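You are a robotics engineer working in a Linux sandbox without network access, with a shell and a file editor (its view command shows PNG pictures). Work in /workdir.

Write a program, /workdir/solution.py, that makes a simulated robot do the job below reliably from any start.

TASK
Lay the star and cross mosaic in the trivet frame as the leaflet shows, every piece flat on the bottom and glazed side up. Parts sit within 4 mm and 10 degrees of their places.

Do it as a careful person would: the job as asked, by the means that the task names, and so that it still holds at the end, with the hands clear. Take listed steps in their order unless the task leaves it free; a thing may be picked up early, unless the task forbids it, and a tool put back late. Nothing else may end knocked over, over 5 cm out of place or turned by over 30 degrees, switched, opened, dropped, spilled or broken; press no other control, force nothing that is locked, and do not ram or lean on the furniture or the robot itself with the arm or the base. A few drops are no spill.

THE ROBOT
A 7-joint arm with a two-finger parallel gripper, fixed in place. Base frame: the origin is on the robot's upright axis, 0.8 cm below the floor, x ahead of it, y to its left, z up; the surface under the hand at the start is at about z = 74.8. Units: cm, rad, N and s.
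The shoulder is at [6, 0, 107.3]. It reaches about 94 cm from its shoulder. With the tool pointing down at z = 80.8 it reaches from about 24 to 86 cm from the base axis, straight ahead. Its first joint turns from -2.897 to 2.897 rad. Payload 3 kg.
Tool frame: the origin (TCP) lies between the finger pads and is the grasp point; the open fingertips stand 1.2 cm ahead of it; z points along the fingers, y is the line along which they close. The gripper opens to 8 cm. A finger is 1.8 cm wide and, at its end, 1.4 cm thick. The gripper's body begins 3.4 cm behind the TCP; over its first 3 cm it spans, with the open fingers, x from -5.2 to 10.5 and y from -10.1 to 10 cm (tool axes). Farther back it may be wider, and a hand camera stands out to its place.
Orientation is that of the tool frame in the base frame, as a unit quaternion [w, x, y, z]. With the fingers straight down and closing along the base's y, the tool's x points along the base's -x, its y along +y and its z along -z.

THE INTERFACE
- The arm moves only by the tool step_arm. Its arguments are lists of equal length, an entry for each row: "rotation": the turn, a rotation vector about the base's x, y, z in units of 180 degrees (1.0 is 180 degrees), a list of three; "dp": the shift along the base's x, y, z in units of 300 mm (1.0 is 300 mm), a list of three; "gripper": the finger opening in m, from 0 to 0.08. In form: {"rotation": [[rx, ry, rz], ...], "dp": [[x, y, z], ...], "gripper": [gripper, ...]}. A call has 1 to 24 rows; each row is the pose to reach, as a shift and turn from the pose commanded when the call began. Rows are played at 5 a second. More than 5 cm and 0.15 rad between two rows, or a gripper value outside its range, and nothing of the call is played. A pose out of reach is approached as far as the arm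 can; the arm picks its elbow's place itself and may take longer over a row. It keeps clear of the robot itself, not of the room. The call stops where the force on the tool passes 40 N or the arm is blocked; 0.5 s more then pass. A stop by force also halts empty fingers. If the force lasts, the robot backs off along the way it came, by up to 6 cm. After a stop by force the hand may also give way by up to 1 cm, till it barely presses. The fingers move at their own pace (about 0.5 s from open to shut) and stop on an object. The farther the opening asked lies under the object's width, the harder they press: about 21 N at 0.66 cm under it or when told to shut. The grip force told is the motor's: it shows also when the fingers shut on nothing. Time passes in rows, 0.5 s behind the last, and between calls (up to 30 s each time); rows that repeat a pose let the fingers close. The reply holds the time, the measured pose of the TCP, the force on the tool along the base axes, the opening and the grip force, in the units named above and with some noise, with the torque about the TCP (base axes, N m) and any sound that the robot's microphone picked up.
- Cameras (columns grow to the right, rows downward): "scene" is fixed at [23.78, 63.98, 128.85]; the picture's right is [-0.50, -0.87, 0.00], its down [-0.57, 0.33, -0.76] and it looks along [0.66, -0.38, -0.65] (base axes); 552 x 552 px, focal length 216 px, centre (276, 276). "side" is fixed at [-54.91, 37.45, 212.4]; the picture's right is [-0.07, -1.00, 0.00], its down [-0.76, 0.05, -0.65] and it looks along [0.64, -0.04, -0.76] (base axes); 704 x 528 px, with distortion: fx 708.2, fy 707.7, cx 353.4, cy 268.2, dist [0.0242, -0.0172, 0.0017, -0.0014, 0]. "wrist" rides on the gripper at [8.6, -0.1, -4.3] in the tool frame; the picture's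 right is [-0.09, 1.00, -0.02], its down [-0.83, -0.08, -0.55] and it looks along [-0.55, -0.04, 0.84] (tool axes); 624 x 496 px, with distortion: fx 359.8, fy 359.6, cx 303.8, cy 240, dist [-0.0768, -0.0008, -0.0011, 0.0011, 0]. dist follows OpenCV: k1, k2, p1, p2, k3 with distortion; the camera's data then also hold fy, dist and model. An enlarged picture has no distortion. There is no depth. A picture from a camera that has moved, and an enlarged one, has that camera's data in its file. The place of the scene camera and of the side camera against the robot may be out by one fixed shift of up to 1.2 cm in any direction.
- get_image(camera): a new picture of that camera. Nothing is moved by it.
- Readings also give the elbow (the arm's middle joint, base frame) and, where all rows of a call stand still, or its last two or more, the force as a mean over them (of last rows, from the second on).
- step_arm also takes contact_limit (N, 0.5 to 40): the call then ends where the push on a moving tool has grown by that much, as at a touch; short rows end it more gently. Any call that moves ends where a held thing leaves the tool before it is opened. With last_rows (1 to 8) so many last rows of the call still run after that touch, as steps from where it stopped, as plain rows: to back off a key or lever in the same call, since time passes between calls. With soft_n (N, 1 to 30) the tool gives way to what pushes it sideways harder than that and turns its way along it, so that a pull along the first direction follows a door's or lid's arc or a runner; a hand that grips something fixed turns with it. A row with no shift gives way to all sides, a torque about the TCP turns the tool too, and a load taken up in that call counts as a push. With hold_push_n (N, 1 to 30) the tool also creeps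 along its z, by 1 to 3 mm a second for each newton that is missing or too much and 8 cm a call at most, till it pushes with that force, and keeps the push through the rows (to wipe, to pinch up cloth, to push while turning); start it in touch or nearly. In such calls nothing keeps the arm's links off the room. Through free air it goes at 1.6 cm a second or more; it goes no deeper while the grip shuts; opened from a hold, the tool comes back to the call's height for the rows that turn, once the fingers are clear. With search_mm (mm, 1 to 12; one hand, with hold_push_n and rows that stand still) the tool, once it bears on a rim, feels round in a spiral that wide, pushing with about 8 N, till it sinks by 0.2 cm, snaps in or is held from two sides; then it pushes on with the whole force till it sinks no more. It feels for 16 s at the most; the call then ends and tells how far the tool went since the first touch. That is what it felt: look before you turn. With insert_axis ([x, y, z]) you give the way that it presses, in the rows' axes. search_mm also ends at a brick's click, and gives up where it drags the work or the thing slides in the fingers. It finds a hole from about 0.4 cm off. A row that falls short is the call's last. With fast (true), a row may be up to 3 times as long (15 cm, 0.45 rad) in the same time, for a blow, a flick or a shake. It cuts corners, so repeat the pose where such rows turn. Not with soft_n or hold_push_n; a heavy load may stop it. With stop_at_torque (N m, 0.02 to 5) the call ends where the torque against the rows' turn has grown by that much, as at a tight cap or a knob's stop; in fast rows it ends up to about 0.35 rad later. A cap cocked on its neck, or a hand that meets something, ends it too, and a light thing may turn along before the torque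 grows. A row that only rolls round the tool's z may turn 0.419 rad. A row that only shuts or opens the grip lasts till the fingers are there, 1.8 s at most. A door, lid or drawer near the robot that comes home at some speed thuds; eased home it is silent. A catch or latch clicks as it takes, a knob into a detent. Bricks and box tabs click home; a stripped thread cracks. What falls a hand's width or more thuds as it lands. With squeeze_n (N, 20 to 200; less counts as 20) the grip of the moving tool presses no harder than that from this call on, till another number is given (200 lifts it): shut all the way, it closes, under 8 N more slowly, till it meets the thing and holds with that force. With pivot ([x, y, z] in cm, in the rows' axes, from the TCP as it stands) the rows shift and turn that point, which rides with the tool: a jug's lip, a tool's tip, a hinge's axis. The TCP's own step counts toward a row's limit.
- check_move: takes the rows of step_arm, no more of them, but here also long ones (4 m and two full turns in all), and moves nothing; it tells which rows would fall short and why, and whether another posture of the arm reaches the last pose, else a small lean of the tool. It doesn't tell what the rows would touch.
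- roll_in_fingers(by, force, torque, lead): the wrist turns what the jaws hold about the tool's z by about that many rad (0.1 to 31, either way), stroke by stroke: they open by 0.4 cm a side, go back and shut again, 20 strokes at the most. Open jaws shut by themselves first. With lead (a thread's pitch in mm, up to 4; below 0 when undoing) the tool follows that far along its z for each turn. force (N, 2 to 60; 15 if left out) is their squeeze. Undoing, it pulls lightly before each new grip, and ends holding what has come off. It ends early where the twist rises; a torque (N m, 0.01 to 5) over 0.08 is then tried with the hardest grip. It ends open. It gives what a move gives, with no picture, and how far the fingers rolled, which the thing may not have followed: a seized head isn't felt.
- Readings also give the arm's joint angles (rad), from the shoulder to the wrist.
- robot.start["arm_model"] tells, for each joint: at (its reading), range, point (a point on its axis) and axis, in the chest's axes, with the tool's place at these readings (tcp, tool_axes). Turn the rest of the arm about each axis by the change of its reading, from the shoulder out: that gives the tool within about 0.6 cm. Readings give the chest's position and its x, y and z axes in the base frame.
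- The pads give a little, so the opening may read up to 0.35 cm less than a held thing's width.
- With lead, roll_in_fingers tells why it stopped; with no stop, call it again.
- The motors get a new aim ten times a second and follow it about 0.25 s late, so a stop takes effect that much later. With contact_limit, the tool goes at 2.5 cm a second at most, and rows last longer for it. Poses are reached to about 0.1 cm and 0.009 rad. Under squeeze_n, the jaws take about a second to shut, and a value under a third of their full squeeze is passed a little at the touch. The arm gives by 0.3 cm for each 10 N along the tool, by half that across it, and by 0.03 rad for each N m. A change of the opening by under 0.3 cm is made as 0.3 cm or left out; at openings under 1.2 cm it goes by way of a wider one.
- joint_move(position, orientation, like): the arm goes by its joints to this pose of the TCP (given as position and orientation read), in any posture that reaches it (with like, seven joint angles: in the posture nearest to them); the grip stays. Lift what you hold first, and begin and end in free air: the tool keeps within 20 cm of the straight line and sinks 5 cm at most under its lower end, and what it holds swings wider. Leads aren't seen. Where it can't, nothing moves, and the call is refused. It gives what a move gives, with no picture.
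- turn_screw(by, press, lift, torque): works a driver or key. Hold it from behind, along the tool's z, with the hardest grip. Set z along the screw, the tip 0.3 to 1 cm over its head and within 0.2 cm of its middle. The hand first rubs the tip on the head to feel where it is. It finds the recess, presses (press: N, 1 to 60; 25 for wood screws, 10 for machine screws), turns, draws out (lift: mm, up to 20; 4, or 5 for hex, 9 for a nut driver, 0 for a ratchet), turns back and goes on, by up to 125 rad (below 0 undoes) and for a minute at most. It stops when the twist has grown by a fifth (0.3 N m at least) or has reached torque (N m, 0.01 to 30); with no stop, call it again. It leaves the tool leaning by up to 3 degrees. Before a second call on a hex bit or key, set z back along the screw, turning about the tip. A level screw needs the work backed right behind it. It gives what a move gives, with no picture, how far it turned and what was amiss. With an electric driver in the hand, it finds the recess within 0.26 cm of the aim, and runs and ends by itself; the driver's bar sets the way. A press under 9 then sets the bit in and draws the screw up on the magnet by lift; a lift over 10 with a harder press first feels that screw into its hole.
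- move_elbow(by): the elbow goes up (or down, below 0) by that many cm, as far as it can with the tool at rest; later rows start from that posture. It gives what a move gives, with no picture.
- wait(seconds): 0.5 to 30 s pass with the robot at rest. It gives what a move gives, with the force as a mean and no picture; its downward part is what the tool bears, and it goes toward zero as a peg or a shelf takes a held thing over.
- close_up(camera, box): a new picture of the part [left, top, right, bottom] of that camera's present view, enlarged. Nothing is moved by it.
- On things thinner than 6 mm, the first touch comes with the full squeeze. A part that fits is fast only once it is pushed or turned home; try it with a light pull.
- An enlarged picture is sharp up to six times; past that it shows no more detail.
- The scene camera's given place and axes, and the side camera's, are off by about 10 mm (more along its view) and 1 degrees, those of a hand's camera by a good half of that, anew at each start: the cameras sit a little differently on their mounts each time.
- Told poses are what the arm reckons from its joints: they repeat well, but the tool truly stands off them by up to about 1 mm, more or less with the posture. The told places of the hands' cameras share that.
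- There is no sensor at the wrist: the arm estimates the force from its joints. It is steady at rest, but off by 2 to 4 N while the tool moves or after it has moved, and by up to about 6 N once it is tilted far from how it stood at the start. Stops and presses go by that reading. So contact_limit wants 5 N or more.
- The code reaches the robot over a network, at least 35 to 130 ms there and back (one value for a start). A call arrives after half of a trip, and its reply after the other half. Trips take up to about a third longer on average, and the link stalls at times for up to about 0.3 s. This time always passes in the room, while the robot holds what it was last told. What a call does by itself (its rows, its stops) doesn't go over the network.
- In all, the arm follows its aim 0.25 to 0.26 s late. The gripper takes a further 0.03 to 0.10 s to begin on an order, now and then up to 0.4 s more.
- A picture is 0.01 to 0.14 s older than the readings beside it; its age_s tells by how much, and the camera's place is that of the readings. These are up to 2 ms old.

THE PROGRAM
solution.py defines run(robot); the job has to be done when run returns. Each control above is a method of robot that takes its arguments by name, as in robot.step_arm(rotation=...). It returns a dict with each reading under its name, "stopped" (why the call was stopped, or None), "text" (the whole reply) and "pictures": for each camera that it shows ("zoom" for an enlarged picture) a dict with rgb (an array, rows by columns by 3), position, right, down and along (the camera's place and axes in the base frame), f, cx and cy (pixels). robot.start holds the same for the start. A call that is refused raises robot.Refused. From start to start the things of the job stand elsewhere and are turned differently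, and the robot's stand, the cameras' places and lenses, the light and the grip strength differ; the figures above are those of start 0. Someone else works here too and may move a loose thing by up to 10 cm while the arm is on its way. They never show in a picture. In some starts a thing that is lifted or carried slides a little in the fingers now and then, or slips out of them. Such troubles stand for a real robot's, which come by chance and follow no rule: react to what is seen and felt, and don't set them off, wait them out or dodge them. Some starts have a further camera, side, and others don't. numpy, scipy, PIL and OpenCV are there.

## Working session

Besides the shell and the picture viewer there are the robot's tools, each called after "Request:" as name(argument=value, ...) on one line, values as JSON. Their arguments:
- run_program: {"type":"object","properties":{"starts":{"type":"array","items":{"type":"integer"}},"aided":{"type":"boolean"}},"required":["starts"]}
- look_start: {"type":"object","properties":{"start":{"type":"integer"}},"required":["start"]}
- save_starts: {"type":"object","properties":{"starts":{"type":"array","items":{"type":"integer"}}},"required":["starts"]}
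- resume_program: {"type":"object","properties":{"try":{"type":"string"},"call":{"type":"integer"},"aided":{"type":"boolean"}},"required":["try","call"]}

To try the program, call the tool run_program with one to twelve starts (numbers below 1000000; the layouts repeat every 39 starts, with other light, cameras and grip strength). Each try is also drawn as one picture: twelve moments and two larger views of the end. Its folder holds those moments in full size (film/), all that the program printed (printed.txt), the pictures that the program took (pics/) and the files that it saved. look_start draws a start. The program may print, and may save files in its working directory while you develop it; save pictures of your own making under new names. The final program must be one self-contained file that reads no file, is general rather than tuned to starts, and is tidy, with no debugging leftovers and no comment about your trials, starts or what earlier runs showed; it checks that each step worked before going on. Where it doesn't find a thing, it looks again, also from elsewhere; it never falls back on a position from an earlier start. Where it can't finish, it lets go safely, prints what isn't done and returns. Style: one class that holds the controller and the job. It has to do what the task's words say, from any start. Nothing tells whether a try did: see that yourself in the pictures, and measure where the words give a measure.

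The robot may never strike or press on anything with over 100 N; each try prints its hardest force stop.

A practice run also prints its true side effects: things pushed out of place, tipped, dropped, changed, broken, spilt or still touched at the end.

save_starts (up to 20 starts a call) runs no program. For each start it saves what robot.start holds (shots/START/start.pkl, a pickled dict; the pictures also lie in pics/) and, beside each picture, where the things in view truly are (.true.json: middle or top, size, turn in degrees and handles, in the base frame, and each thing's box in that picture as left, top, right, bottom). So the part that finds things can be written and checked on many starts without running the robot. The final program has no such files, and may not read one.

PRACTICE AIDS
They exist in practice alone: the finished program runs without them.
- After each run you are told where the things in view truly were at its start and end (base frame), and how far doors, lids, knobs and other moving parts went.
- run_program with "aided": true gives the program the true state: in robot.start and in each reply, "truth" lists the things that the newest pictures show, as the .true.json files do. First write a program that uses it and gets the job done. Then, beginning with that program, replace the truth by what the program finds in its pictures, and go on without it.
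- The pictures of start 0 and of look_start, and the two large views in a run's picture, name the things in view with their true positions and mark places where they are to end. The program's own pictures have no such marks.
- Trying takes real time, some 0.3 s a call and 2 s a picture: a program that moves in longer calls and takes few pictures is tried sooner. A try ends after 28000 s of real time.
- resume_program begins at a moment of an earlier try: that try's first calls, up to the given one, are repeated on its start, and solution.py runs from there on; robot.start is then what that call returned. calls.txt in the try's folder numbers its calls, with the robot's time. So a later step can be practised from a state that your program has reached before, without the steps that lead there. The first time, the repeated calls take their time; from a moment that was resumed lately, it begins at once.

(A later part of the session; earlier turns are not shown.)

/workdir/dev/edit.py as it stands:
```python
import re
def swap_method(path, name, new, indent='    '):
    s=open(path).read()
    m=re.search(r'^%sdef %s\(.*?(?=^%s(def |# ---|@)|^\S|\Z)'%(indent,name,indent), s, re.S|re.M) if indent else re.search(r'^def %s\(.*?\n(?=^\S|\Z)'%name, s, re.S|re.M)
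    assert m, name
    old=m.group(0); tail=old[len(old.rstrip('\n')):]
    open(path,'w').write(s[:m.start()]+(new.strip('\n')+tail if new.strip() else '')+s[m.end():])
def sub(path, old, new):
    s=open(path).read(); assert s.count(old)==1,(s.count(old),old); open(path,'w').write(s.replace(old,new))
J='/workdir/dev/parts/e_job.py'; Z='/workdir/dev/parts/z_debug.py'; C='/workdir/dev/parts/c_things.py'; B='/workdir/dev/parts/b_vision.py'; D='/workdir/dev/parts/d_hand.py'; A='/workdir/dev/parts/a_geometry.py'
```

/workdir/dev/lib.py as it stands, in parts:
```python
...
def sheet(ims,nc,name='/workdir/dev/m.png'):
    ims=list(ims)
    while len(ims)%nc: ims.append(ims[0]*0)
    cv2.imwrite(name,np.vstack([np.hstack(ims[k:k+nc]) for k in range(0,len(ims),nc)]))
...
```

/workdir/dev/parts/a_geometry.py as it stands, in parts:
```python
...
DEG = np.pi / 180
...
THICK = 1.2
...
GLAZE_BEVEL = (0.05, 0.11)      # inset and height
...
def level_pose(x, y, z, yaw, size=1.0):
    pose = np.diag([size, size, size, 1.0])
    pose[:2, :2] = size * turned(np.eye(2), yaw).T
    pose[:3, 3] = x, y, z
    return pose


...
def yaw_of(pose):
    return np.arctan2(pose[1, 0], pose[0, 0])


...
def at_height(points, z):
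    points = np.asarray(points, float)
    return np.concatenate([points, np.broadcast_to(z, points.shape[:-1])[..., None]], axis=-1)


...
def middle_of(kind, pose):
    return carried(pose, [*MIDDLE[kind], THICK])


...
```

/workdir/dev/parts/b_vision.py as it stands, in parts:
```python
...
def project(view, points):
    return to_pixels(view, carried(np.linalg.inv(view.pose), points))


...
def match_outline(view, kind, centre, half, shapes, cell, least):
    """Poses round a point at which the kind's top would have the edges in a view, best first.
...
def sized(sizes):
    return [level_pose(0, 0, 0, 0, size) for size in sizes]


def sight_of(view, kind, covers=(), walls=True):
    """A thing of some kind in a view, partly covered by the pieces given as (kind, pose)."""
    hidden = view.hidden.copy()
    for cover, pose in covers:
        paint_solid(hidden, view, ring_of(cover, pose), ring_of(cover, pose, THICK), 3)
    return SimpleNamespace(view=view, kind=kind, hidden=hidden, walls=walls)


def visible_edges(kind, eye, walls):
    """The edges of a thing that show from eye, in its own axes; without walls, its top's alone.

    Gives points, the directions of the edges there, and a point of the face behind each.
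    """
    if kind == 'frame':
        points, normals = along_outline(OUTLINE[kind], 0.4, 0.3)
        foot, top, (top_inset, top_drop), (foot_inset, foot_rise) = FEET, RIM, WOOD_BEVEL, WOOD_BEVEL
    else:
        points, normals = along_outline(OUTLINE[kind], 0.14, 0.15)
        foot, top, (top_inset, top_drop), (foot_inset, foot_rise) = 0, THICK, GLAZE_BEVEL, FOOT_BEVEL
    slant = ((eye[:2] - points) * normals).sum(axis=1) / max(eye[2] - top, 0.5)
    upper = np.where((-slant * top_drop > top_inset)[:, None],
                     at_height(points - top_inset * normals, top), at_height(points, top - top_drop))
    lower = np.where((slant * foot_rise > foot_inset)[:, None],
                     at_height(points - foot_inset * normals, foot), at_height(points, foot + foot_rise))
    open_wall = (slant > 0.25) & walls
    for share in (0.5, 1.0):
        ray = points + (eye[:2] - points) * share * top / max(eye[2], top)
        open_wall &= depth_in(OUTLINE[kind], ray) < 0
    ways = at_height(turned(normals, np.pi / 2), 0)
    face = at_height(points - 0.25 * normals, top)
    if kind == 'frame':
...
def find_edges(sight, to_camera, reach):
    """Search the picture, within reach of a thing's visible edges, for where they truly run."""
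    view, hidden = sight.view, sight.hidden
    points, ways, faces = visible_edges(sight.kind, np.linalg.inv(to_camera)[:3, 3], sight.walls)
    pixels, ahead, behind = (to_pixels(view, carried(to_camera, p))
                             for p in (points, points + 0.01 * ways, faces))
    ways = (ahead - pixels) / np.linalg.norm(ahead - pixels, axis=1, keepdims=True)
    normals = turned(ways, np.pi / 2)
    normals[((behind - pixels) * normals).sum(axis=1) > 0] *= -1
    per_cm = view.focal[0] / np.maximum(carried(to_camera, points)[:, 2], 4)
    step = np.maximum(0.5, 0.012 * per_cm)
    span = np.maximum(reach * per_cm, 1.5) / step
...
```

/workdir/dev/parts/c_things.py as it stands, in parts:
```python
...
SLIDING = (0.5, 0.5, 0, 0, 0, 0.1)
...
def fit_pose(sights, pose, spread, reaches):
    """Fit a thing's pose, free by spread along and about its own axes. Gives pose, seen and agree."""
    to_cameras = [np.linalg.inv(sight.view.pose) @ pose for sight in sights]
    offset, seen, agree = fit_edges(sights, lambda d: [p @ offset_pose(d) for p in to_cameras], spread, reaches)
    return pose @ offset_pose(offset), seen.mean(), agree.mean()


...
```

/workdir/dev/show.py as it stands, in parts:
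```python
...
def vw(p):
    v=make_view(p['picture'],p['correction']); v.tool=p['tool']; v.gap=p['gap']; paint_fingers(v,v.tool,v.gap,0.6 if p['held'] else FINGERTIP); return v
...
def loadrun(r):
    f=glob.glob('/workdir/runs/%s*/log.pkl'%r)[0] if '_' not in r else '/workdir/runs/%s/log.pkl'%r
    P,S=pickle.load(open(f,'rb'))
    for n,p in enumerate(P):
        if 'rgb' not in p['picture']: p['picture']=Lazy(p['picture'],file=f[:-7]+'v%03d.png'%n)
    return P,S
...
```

```bash
cd /workdir && cat dev/show.py && python - <<'E'
exec(open('dev/edit.py').read())
sub(B,'''def sight_of(view, kind, covers=(), walls=True):''','''def sight_of(view, kind, covers=(), walls=True, up='glaze'):''')
sub(B,'''hidden=hidden, walls=walls)''','''hidden=hidden, walls=walls, up=up)''')
sub(B,'''def visible_edges(kind, eye, walls):''','''def visible_edges(kind, eye, walls, up):''')
sub(B,'''    lower = np.where((slant * foot_rise''','''    if up == 'foot':
        upper, (foot_inset, foot_rise) = at_height(points - foot_inset * normals, top), GLAZE_BEVEL
    lower = np.where((slant * foot_rise''')
sub(B,'''[:3, 3], sight.walls)''','''[:3, 3], sight.walls, sight.up)''')
E
cat > dev/t25.py <<'E'
exec(open('/workdir/dev/show.py').read())
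import re
np.set_printoptions(precision=2, suppress=True, linewidth=200)
for run,kind,c in (('028_start64','edge',(64.4,3.8)),('021_start46','edge',(56.5,42.3))):
    P,S=loadrun(run); L=open(f'runs/{run}/log.txt').read()
    for m in list(re.finditer(r'notice_tumbled \[view(\d+), view(\d+)\] %s'%kind,L))[:10]:
        views=[vw(P[int(m[1])]),vw(P[int(m[2])])]; out=[]
        M=match_outline(views[0],kind,np.r_[c,S['table']+THICK],6,sized([S['size']]),0.14,0.3)
        M=[p for p in M if np.linalg.norm(middle_of(kind,p)[:2]-c)<1.5][:3]
        if not M: continue
        for up in ('glaze','foot'):
          for walls in (False,True):
            f=max((fit_pose([sight_of(v,kind,[('frame',S['frame'])],walls,up) for v in views],p,SLIDING,(0.3,0.2,0.15)) for p in M),key=lambda f:f[2]); out.append(f[2])
        print(run,m[1],round(f[1],2),np.array(out), f[0][:2,3], yaw_of(f[0])/DEG)
E
python dev/t25.py
```

```text
# show.py RUN ncols scale i j k ... : views of a run with the frame/held/laid outlines drawn
exec(open('/workdir/dev/lib.py').read())
def vw(p):
    v=make_view(p['picture'],p['correction']); v.tool=p['tool']; v.gap=p['gap']; paint_fingers(v,v.tool,v.gap,0.6 if p['held'] else FINGERTIP); return v
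class Lazy(dict):
    def __missing__(self,k):
        if k!='rgb': raise KeyError(k)
        return cv2.imread(self['file'])[...,::-1].copy()
def loadrun(r):
    f=glob.glob('/workdir/runs/%s*/log.pkl'%r)[0] if '_' not in r else '/workdir/runs/%s/log.pkl'%r
    P,S=pickle.load(open(f,'rb'))
    for n,p in enumerate(P):
        if 'rgb' not in p['picture']: p['picture']=Lazy(p['picture'],file=f[:-7]+'v%03d.png'%n)
    return P,S
if __name__=='__main__' and sys.argv[0].endswith('show.py'):
    P,S=loadrun(sys.argv[1]); k=float(sys.argv[3]); ims=[]
    for a in sys.argv[4:]:
        i=int(a.rstrip('d')); p=P[i]; im=cv2.resize(p['picture']['rgb'][...,::-1],None,fx=k*624/p['picture']['rgb'].shape[1],fy=k*624/p['picture']['rgb'].shape[1],interpolation=cv2.INTER_AREA)
        kk=im.shape[1]/p['picture']['rgb'].shape[1]
        if a.endswith('d'):
            v=vw(p); cov=p['laid']+([(p['held'][0],p['tool']@p['held'][1])] if p['held'] else [])
            draw(im,v,'frame',p['frame'],kk,sight=sight_of(v,'frame',cov))
            for kind,pose in cov: draw(im,v,kind,pose,kk)
        im=cv2.resize(im,(int(624*k),int(496*k))); cv2.putText(im,str(i),(4,18),0,0.6,(0,255,255),2); ims.append(im)
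    sheet(ims,int(sys.argv[2]))
028_start64 64 0.71 [0.62 0.68 0.64 0.66] [64.1   2.92] -19.257161155077554
028_start64 92 0.78 [0.65 0.65 0.52 0.52] [63.99  2.87] -18.806542186087807
028_start64 94 0.69 [0.65 0.67 0.78 0.79] [64.02  2.9 ] -19.102452834762463
028_start64 140 0.56 [0.76 0.77 0.75 0.76] [64.07  2.91] -19.20198843925111
028_start64 168 0.7 [0.63 0.63 0.85 0.85] [63.95  2.93] -19.568296907344845
028_start64 170 0.73 [0.64 0.66 0.58 0.59] [64.05  2.93] -18.9159494770983
028_start64 198 0.8 [0.56 0.6  0.5  0.52] [64.18  2.79] -16.156909309156053
028_start64 200 0.73 [0.68 0.71 0.61 0.61] [64.06  2.93] -18.830152838024276
028_start64 230 0.56 [0.8  0.82 0.85 0.86] [64.06  2.89] -19.21876840710487
021_start46 57 0.68 [0.45 0.45 0.47 0.47] [57.33 41.42] 41.13286458757935
021_start46 97 0.68 [0.47 0.46 0.42 0.42] [57.33 41.4 ] 41.326817051287
021_start46 143 0.7 [0.47 0.47 0.4  0.4 ] [57.24 41.6 ] 41.608426986344355
021_start46 171 0.25 [0.47 0.44 0.37 0.35] [56.97 41.25] 37.817172181690864
021_start46 173 0.7 [0.5  0.5  0.41 0.41] [57.22 41.57] 41.58764929092103
021_start46 201 0.16 [0.55 0.55 0.49 0.49] [57.26 41.37] 41.81685638834591
021_start46 203 0.63 [0.45 0.45 0.31 0.31] [57.39 41.59] 45.457300978888185
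021_start46 231 0.5 [0.49 0.45 0.47 0.46] [56.71 42.15] -138.45643659487757
```

```bash
cd /workdir && cat dev/lib.py && cat > dev/t26.py <<'E'
exec(open('/workdir/dev/show.py').read())
import re
np.set_printoptions(precision=2, suppress=True, linewidth=200)
P,S=loadrun('028_start64'); ims=[]
pose=level_pose(64.02,2.9,S['table'],-19.2*DEG,S['size'])
for n in (64,65,92,93,168,169,198,199):
    v=vw(P[n]); o=(project(v,np.r_[64.4,3.8,S['table']+1])-55).astype(int); o=np.maximum(o,0)
    im=cv2.resize(P[n]['picture']['rgb'][o[1]:o[1]+110,o[0]:o[0]+110,::-1],(440,440),interpolation=cv2.INTER_CUBIC)
    s=sight_of(v,'edge',[('frame',S['frame'])],True,'foot')
    f=fit_pose([s],pose,SLIDING,(0.3,0.2,0.15)); print(n,f[0][:2,3],f[1:], fit_pose([sight_of(v,'edge',[],True,'foot')],pose,SLIDING,(0.3,0.2,0.15))[1:],fit_pose([sight_of(v,'edge',[],True)],pose,SLIDING,(0.3,0.2,0.15))[1:])
    e=find_edges(s,np.linalg.inv(v.pose)@f[0],0.15)
    for t,w,sh in zip(e.targets,e.weights,e.shown):
        if sh: cv2.circle(im,tuple(((t-o+0.5)*4).astype(int)),1,(0,int(255*w),int(255*(1-w))),-1)
    ims.append(im)
sheet(ims,4)
E
python dev/t26.py
```

```text
import glob,pickle,time,json,sys
for _f in sorted(glob.glob('/workdir/dev/parts/[a-y]_*.py')): exec(compile(open(_f).read(),_f,'exec'))
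STARTS=[1,3,5,7,12,20,22,28,29,31,36,37]
def load(n): return pickle.load(open(f'/workdir/runs/007_start{n}/log.pkl','rb'))
def pic(o): return list(o['pictures'].values())[0]
def truth(n): return json.load(open(f'/workdir/shots/{n%39}/pics/000_scene.true.json'))['things']
def true_frame(T):
    t=[t for t in T if t['name']=='trivet frame'][0]; s=t['size'][1]/22.4; y=t['yaw']*DEG
    c=np.array(t['centre'][:2])+turned([0,3.5*s],y); return c[0],c[1],t['foot_top_z'][0],y,s
def true_pieces(T,s):
    out=[]
    for t in T:
        if t['name'].endswith(' piece') and t['name'].split()[0] in OUTLINE:
            k=t['name'].split()[0]; y=t['yaw']*DEG
            c=np.array(t['centre'][:2])-turned(np.array({'edge':(0,1.58),'corner':(1.53,1.53)}.get(k,(0,0)))*s,y); out.append((k,c[0],c[1],y))
    return out
def draw(im,view,kind,pose,k=1,reach=0.1,off=(0,0),sight=None):
    tc=np.linalg.inv(view.pose)@pose; e=find_edges(sight or sight_of(view,kind),tc,reach); px=to_pixels(view,carried(tc,e.points))
    for p,t,w,s in zip(px,e.targets,e.weights,e.shown):
        if w>0.3: cv2.circle(im,tuple(int(v) for v in np.round(((t-off+.5)*k-.5)*16)),16,(0,255,0),-1,16,4)
        if np.abs(p).max()<3000: cv2.circle(im,tuple(int(v) for v in np.round(((p-off+.5)*k-.5)*16)),10,(0,0,255) if s else (255,0,0),-1,16,4)
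def sheet(ims,nc,name='/workdir/dev/m.png'):
    ims=list(ims)
    while len(ims)%nc: ims.append(ims[0]*0)
    cv2.imwrite(name,np.vstack([np.hstack(ims[k:k+nc]) for k in range(0,len(ims),nc)]))
np.set_printoptions(precision=3,suppress=True,linewidth=200)
def calib(n,L,verbose=False):
    F=true_frame(truth(n))
    views=[make_view(pic(o),np.eye(4)) for o in L if o['tag']=='calib']
    loc=[]
    for v in views:
        f=match_outline(v,'frame',F[:2],24,F[2]+1.5,np.arange(0.86,1.17,0.025),0.25,0.3)[0]
        P=lambda d: np.linalg.inv(v.pose)@level_pose(f[1]+d[0],f[2]+d[1],F[2],f[3]+d[2],f[4]+d[3])
        d,seen,ag=fit_edges([sight_of(v,'frame')],lambda d:[P(d)],[1,1,.1,.05],[.6,.4,.25]); loc.append(P(d))
    model=lambda d:[np.linalg.inv(v.told@offset_pose(d[:6]))@level_pose(f[1]+d[6],f[2]+d[7],F[2]+d[8],f[3]+d[9],f[4]+d[10]) for v in views]
    spread=np.array([.5,.5,.5,.01,.01,.01,2,2,.03,.1,.1])
    from scipy.optimize import least_squares
    C=at_height(WELL,RIM)
    d0=least_squares(lambda d:np.r_[np.concatenate([(to_pixels(v,carried(a,C))-to_pixels(v,carried(b,C))).ravel() for v,a,b in zip(views,model(d*spread),loc)]),d],np.zeros(11)).x*spread
    d,seen,ag=fit_edges([sight_of(v,'frame') for v in views],lambda d:model(d0+d),spread,[.25,.2,.15,.15]); d+=d0
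    pose=level_pose(f[1]+d[6],f[2]+d[7],F[2]+d[8],f[3]+d[9],f[4]+d[10]); corr=offset_pose(d[:6])
    if verbose: print(n,d[:3],d[3:6]/DEG,'err',pose[:3,3]-F[:3],'%.1f %.3f'%(wrapped(yaw_of(pose)-F[3])/DEG,(f[4]+d[10])/F[4]),ag.round(2))
    return corr,pose,f[4]+d[10]
def regress(items,classify,names,prior,psig):
    A=[];b=[];W=[];n=len(items);K=2*len(names)
    for i,(v,kind,pose,reach) in enumerate(items):
        tc=np.linalg.inv(v.pose)@pose; e=find_edges(sight_of(v,kind),tc,reach); P,ways,_=visible_edges(kind,np.linalg.inv(tc)[:3,3],True)
        N=at_height(turned(ways[:,:2],-np.pi/2),0); cl=classify(P,N,np.linalg.inv(tc)[:3,3])
        f=lambda Q,T=tc:((to_pixels(v,carried(T,Q))-e.targets)*e.normals).sum(1)/e.per_cm
        r=f(P); J=np.zeros((len(P),K+6*n)); ar=np.arange(len(P))
        J[ar,2*cl]=(f(P+1e-3*N)-r)/1e-3; J[ar,2*cl+1]=(f(P+[0,0,1e-3])-r)/1e-3
        for k in range(6): J[:,K+6*i+k]=(f(P,tc@offset_pose(np.eye(6)[k]*1e-4))-r)/1e-4
        A.append(J);b.append(r);W.append(e.weights)
    A=np.vstack(A);b=np.concatenate(b);W=np.concatenate(W); x=np.zeros(A.shape[1]); Pr=np.diag(1/np.r_[prior,np.tile(psig,n)]**2)
    for c in [.1,.05,.03,.02,.02,.02]:
        w=W/(1+((b+A@x)/c)**2)**2/.03**2; H=(A.T*w)@A+Pr; x=-np.linalg.solve(H,(A.T*w)@b)
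    sd=np.sqrt(np.diag(np.linalg.inv(H)))
    for k,nm in enumerate(names): print('  ',nm,'dn,dz',x[2*k:2*k+2],'+-',sd[2*k:2*k+2])
    print('   mad',np.median(np.abs((b+A@x)[W>.5])).round(4)); return x[K:].reshape(-1,6)
64 [64.09  2.82] (np.float64(0.8090909090909091), np.float64(0.7539592625613101)) (np.float64(1.0), np.float64(0.7563384689908709)) (np.float64(1.0), np.float64(0.7467465957914261))Traceback (most recent call last):
  File "/workdir/dev/t26.py", line 8, in <module>
    im=cv2.resize(P[n]['picture']['rgb'][o[1]:o[1]+110,o[0]:o[0]+110,::-1],(440,440),interpolation=cv2.INTER_CUBIC)
cv2.error: OpenCV(4.12.0) /io/opencv/modules/imgproc/src/resize.cpp:4208: error: (-215:Assertion failed) !ssize.empty() in function 'resize'
```

View /workdir/dev/m.png

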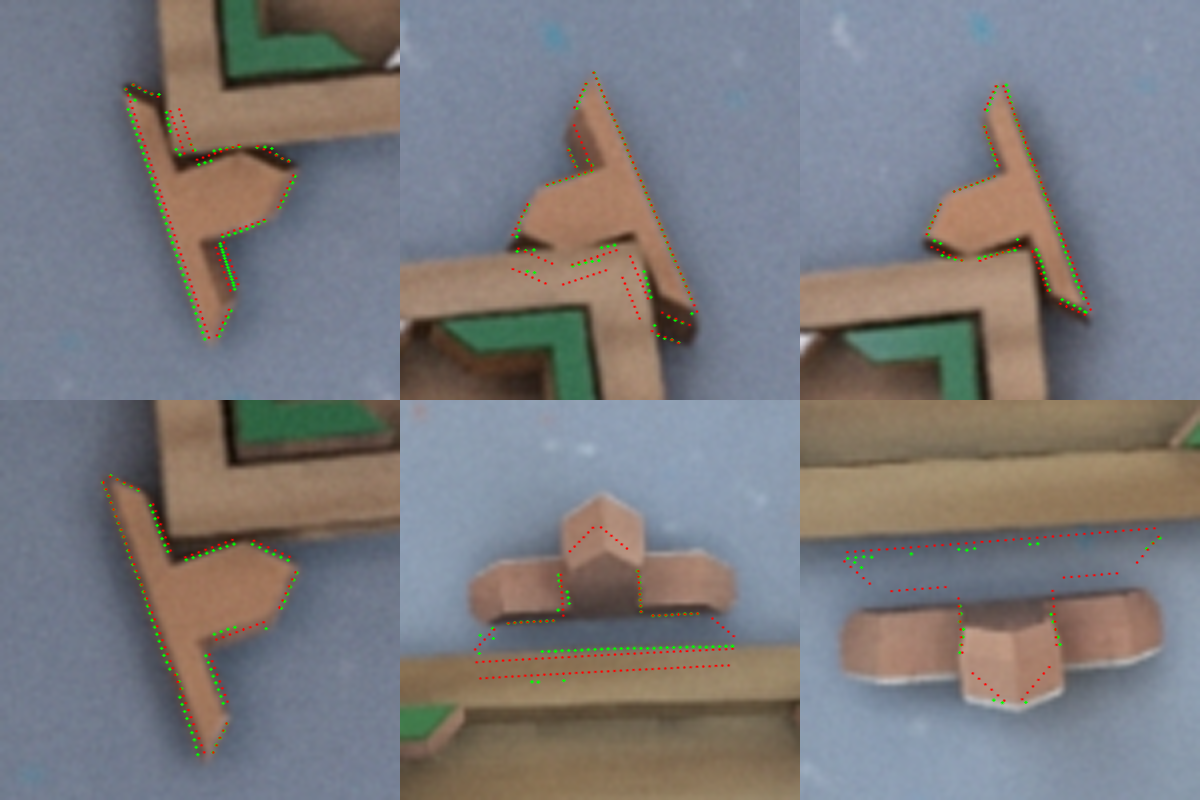

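```bash
cd /workdir && sed -i 's/^for n in (64.*/L=open("runs\/028_start64\/log.txt").read(); M=re.findall(r"notice_tumbled \\[view(\\d+), view(\\d+)\\] edge",L)\nfor n in [int(x) for k in (0,1,4,6) for x in M[k]]:/' dev/t26.py && python dev/t26.py
```

```text
64 [64.09  2.82] (np.float64(0.8090909090909091), np.float64(0.7539592625613101)) (np.float64(1.0), np.float64(0.7563384689908709)) (np.float64(1.0), np.float64(0.7467465957914261))
78 [64.02  2.92] (np.float64(0.616), np.float64(0.9345970720192204)) (np.float64(1.0), np.float64(0.7196716102226816)) (np.float64(1.0), np.float64(0.6146583442658302))
92 [63.96  2.87] (np.float64(0.7872340425531915), np.float64(0.8178713903185197)) (np.float64(1.0), np.float64(0.8469539413844336)) (np.float64(1.0), np.float64(0.8920409189853926))
93 [64.19  2.67] (np.float64(0.851063829787234), np.float64(0.718663735526587)) (np.float64(1.0), np.float64(0.5849737808949723)) (np.float64(1.0), np.float64(0.9189456067094509))
168 [64.02  2.86] (np.float64(0.7340425531914894), np.float64(0.9390503229026442)) (np.float64(1.0), np.float64(0.9376577818408481)) (np.float64(1.0), np.float64(0.6536130465794513))
169 [63.98  2.92] (np.float64(0.6902654867256637), np.float64(0.9421583492469866)) (np.float64(1.0), np.float64(0.806644307851627)) (np.float64(1.0), np.float64(0.6564409415245953))
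198 [64.28  2.66] (np.float64(0.7978723404255319), np.float64(0.772168101471332)) (np.float64(1.0), np.float64(0.7417052473379425)) (np.float64(1.0), np.float64(0.8821430893684675))
199 [64.    2.89] (np.float64(0.7851239669421488), np.float64(0.8648868234717584)) (np.float64(1.0), np.float64(0.8064093780674737)) (np.float64(1.0), np.float64(0.6165796506752874))
```

View /workdir/dev/m.png

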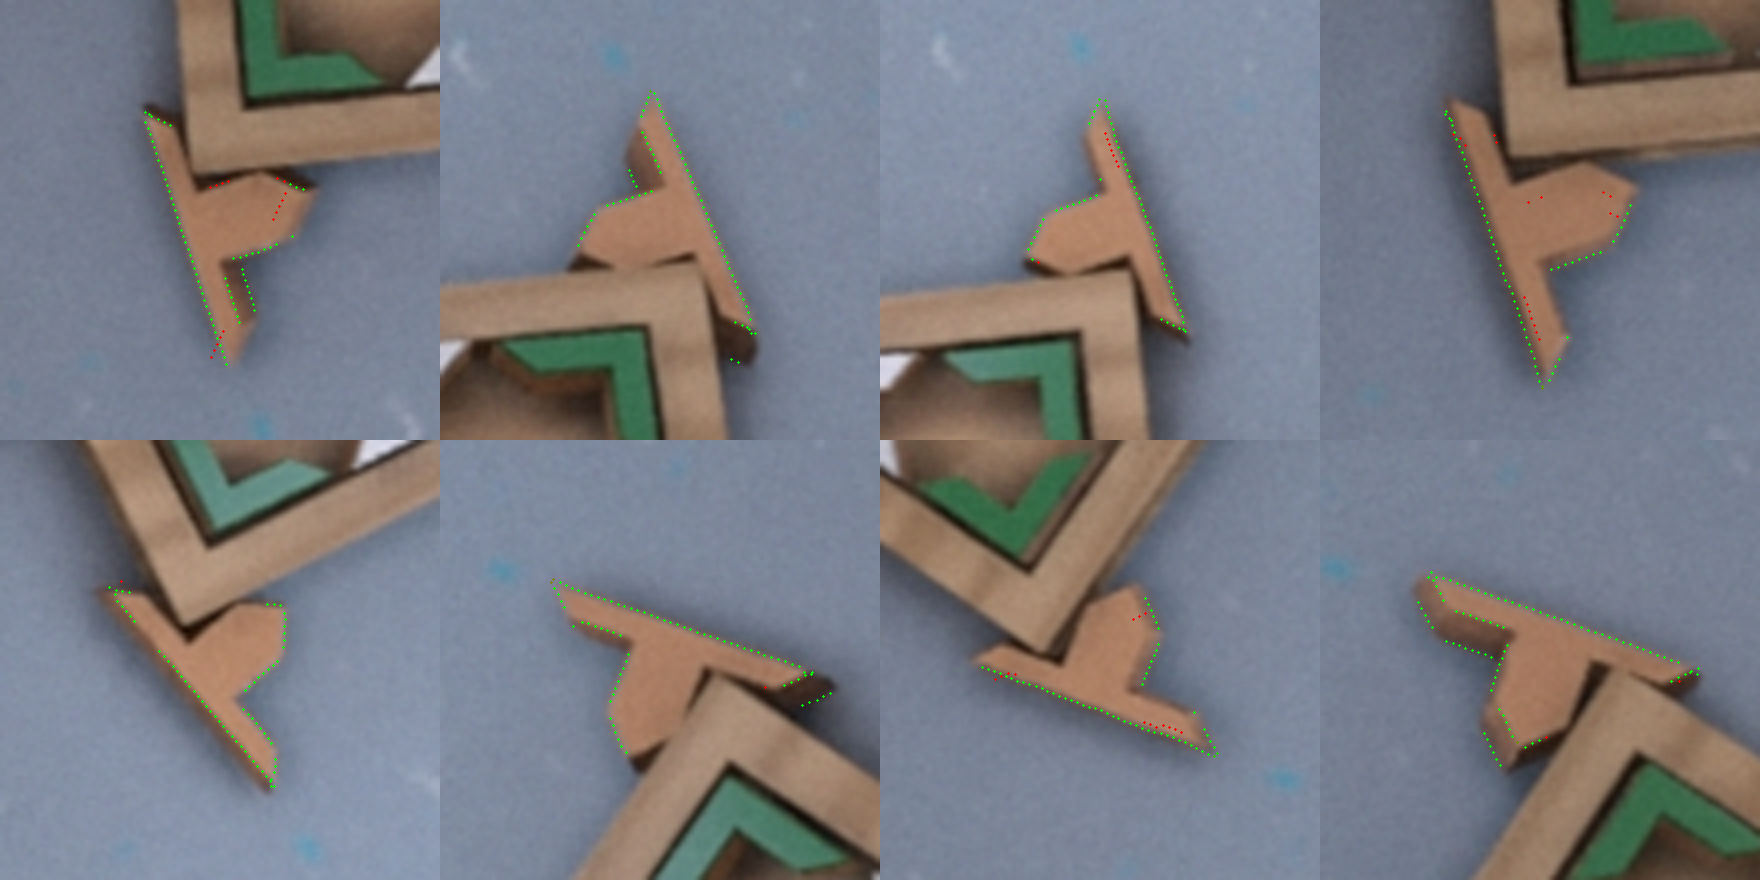

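```bash
cd /workdir && grep -n "up == 'foot'" -A2 dev/parts/b_vision.py && for k in "0.5 * foot_inset * normals, top" "0.5 * foot_inset * normals, top - 0.19" "0.7 * foot_inset * normals, top - 0.1"; do cp dev/parts/b_vision.py /tmp/b.py; python - "$k" <<'E'
import sys
exec(open('dev/edit.py').read())
sub(B,"(foot_inset, foot_rise) = at_height(points - foot_inset * normals, top)","(foot_inset, foot_rise) = at_height(points - %s)"%sys.argv[1])
E
echo "$k"; python dev/t25.py | cut -c1-70; cp /tmp/b.py dev/parts/b_vision.py; done
```

```text
125:    if up == 'foot':
126-        upper, (foot_inset, foot_rise) = at_height(points - foot_inset * normals, top), GLAZE_BEVEL
127-    lower = np.where((slant * foot_rise > foot_inset)[:, None],
0.5 * foot_inset * normals, top
028_start64 64 0.69 [0.62 0.68 0.62 0.65] [64.05  2.9 ] -19.4458931304
028_start64 92 0.77 [0.65 0.65 0.65 0.65] [63.95  2.85] -17.8840827954
028_start64 94 0.69 [0.65 0.67 0.72 0.73] [64.06  2.93] -19.9142521265
028_start64 140 0.55 [0.76 0.77 0.76 0.73] [64.08  2.93] -18.246372391
028_start64 168 0.69 [0.63 0.63 0.76 0.77] [63.91  2.93] -19.094275108
028_start64 170 0.72 [0.64 0.66 0.6  0.63] [63.99  2.89] -18.783494512
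028_start64 198 0.77 [0.56 0.6  0.56 0.61] [64.02  2.84] -17.741424059
028_start64 200 0.71 [0.68 0.71 0.64 0.66] [64.   2.9] -18.90822218711
028_start64 230 0.56 [0.8  0.82 0.83 0.83] [64.04  2.93] -19.142118912
021_start46 57 0.62 [0.45 0.45 0.42 0.42] [57.33 41.5 ] 45.26495733323
021_start46 97 0.55 [0.47 0.46 0.4  0.39] [56.51 42.26] -139.939450268
021_start46 143 0.7 [0.47 0.47 0.48 0.48] [57.24 41.53] 41.73993650277
021_start46 171 0.24 [0.47 0.44 0.44 0.42] [57.05 41.26] 37.8385665551
021_start46 173 0.67 [0.5  0.5  0.44 0.44] [57.22 41.5 ] 41.6732724156
021_start46 201 0.16 [0.55 0.55 0.56 0.56] [57.33 41.37] 41.8910677300
021_start46 203 0.7 [0.45 0.45 0.4  0.4 ] [57.23 41.53] 41.60065829874
021_start46 231 0.52 [0.49 0.45 0.45 0.43] [56.81 42.6 ] -137.85572040
0.5 * foot_inset * normals, top - 0.19
028_start64 64 0.7 [0.62 0.68 0.8  0.79] [64.07  2.84] -19.15992981036
028_start64 92 0.77 [0.65 0.65 0.68 0.68] [63.98  2.89] -18.6838921359
028_start64 94 0.69 [0.65 0.67 0.81 0.81] [64.07  2.85] -19.0510855766
028_start64 140 0.57 [0.76 0.77 0.85 0.85] [64.08  2.84] -18.996766783
028_start64 168 0.69 [0.63 0.63 0.87 0.87] [64.    2.93] -19.166444812
028_start64 170 0.73 [0.64 0.66 0.81 0.8 ] [64.03  2.84] -18.699988577
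028_start64 198 0.77 [0.56 0.6  0.69 0.7 ] [64.07  2.84] -19.025614935
028_start64 200 0.72 [0.68 0.71 0.83 0.82] [64.04  2.86] -18.670649614
028_start64 230 0.56 [0.8  0.82 0.89 0.9 ] [64.06  2.85] -19.055571367
021_start46 57 0.69 [0.45 0.45 0.46 0.46] [57.26 41.46] 40.94128666801
021_start46 97 0.67 [0.47 0.46 0.43 0.43] [57.33 41.48] 41.56476512789
021_start46 143 0.64 [0.47 0.47 0.37 0.37] [57.32 41.58] 45.0344101725
021_start46 171 0.25 [0.47 0.44 0.38 0.39] [57.05 41.4 ] 37.7869987392
021_start46 173 0.75 [0.5  0.5  0.35 0.35] [57.14 41.6 ] 41.5857198501
021_start46 201 0.17 [0.55 0.55 0.64 0.64] [57.22 41.52] 41.8640240912
021_start46 203 0.64 [0.45 0.45 0.34 0.34] [57.29 41.58] 45.5663443736
021_start46 231 0.49 [0.49 0.45 0.45 0.45] [56.58 42.12] -138.46212370
0.7 * foot_inset * normals, top - 0.1
028_start64 64 0.7 [0.62 0.68 0.76 0.76] [64.06  2.86] -19.60648684072
028_start64 92 0.77 [0.65 0.65 0.6  0.6 ] [63.97  2.89] -18.7159408117
028_start64 94 0.69 [0.65 0.67 0.82 0.83] [64.04  2.88] -19.2023340903
028_start64 140 0.57 [0.76 0.77 0.83 0.84] [64.06  2.87] -18.863314790
028_start64 168 0.69 [0.63 0.63 0.91 0.91] [63.97  2.92] -19.325382351
028_start64 170 0.74 [0.64 0.66 0.77 0.77] [64.04  2.85] -18.348560012
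028_start64 198 0.77 [0.56 0.6  0.54 0.59] [64.05  2.88] -18.849868964
028_start64 200 0.72 [0.68 0.71 0.79 0.81] [64.04  2.85] -18.657764250
028_start64 230 0.56 [0.8  0.82 0.92 0.93] [64.06  2.87] -19.152544213
021_start46 57 0.68 [0.45 0.45 0.48 0.48] [57.3  41.44] 41.03746551383
021_start46 97 0.58 [0.47 0.46 0.47 0.46] [56.5  42.38] -137.910106764
021_start46 143 0.72 [0.47 0.47 0.39 0.39] [57.2 41.6] 41.685151350622
021_start46 171 0.22 [0.47 0.44 0.34 0.31] [57.15 41.3 ] 41.3139538855
021_start46 173 0.72 [0.5  0.5  0.39 0.39] [57.18 41.58] 41.6218522545
021_start46 201 0.17 [0.55 0.55 0.57 0.57] [57.25 41.46] 41.9091894540
021_start46 203 0.63 [0.45 0.45 0.33 0.33] [57.31 41.55] 45.4208117761
021_start46 231 0.48 [0.49 0.45 0.47 0.46] [56.63 42.12] -138.42550600
```

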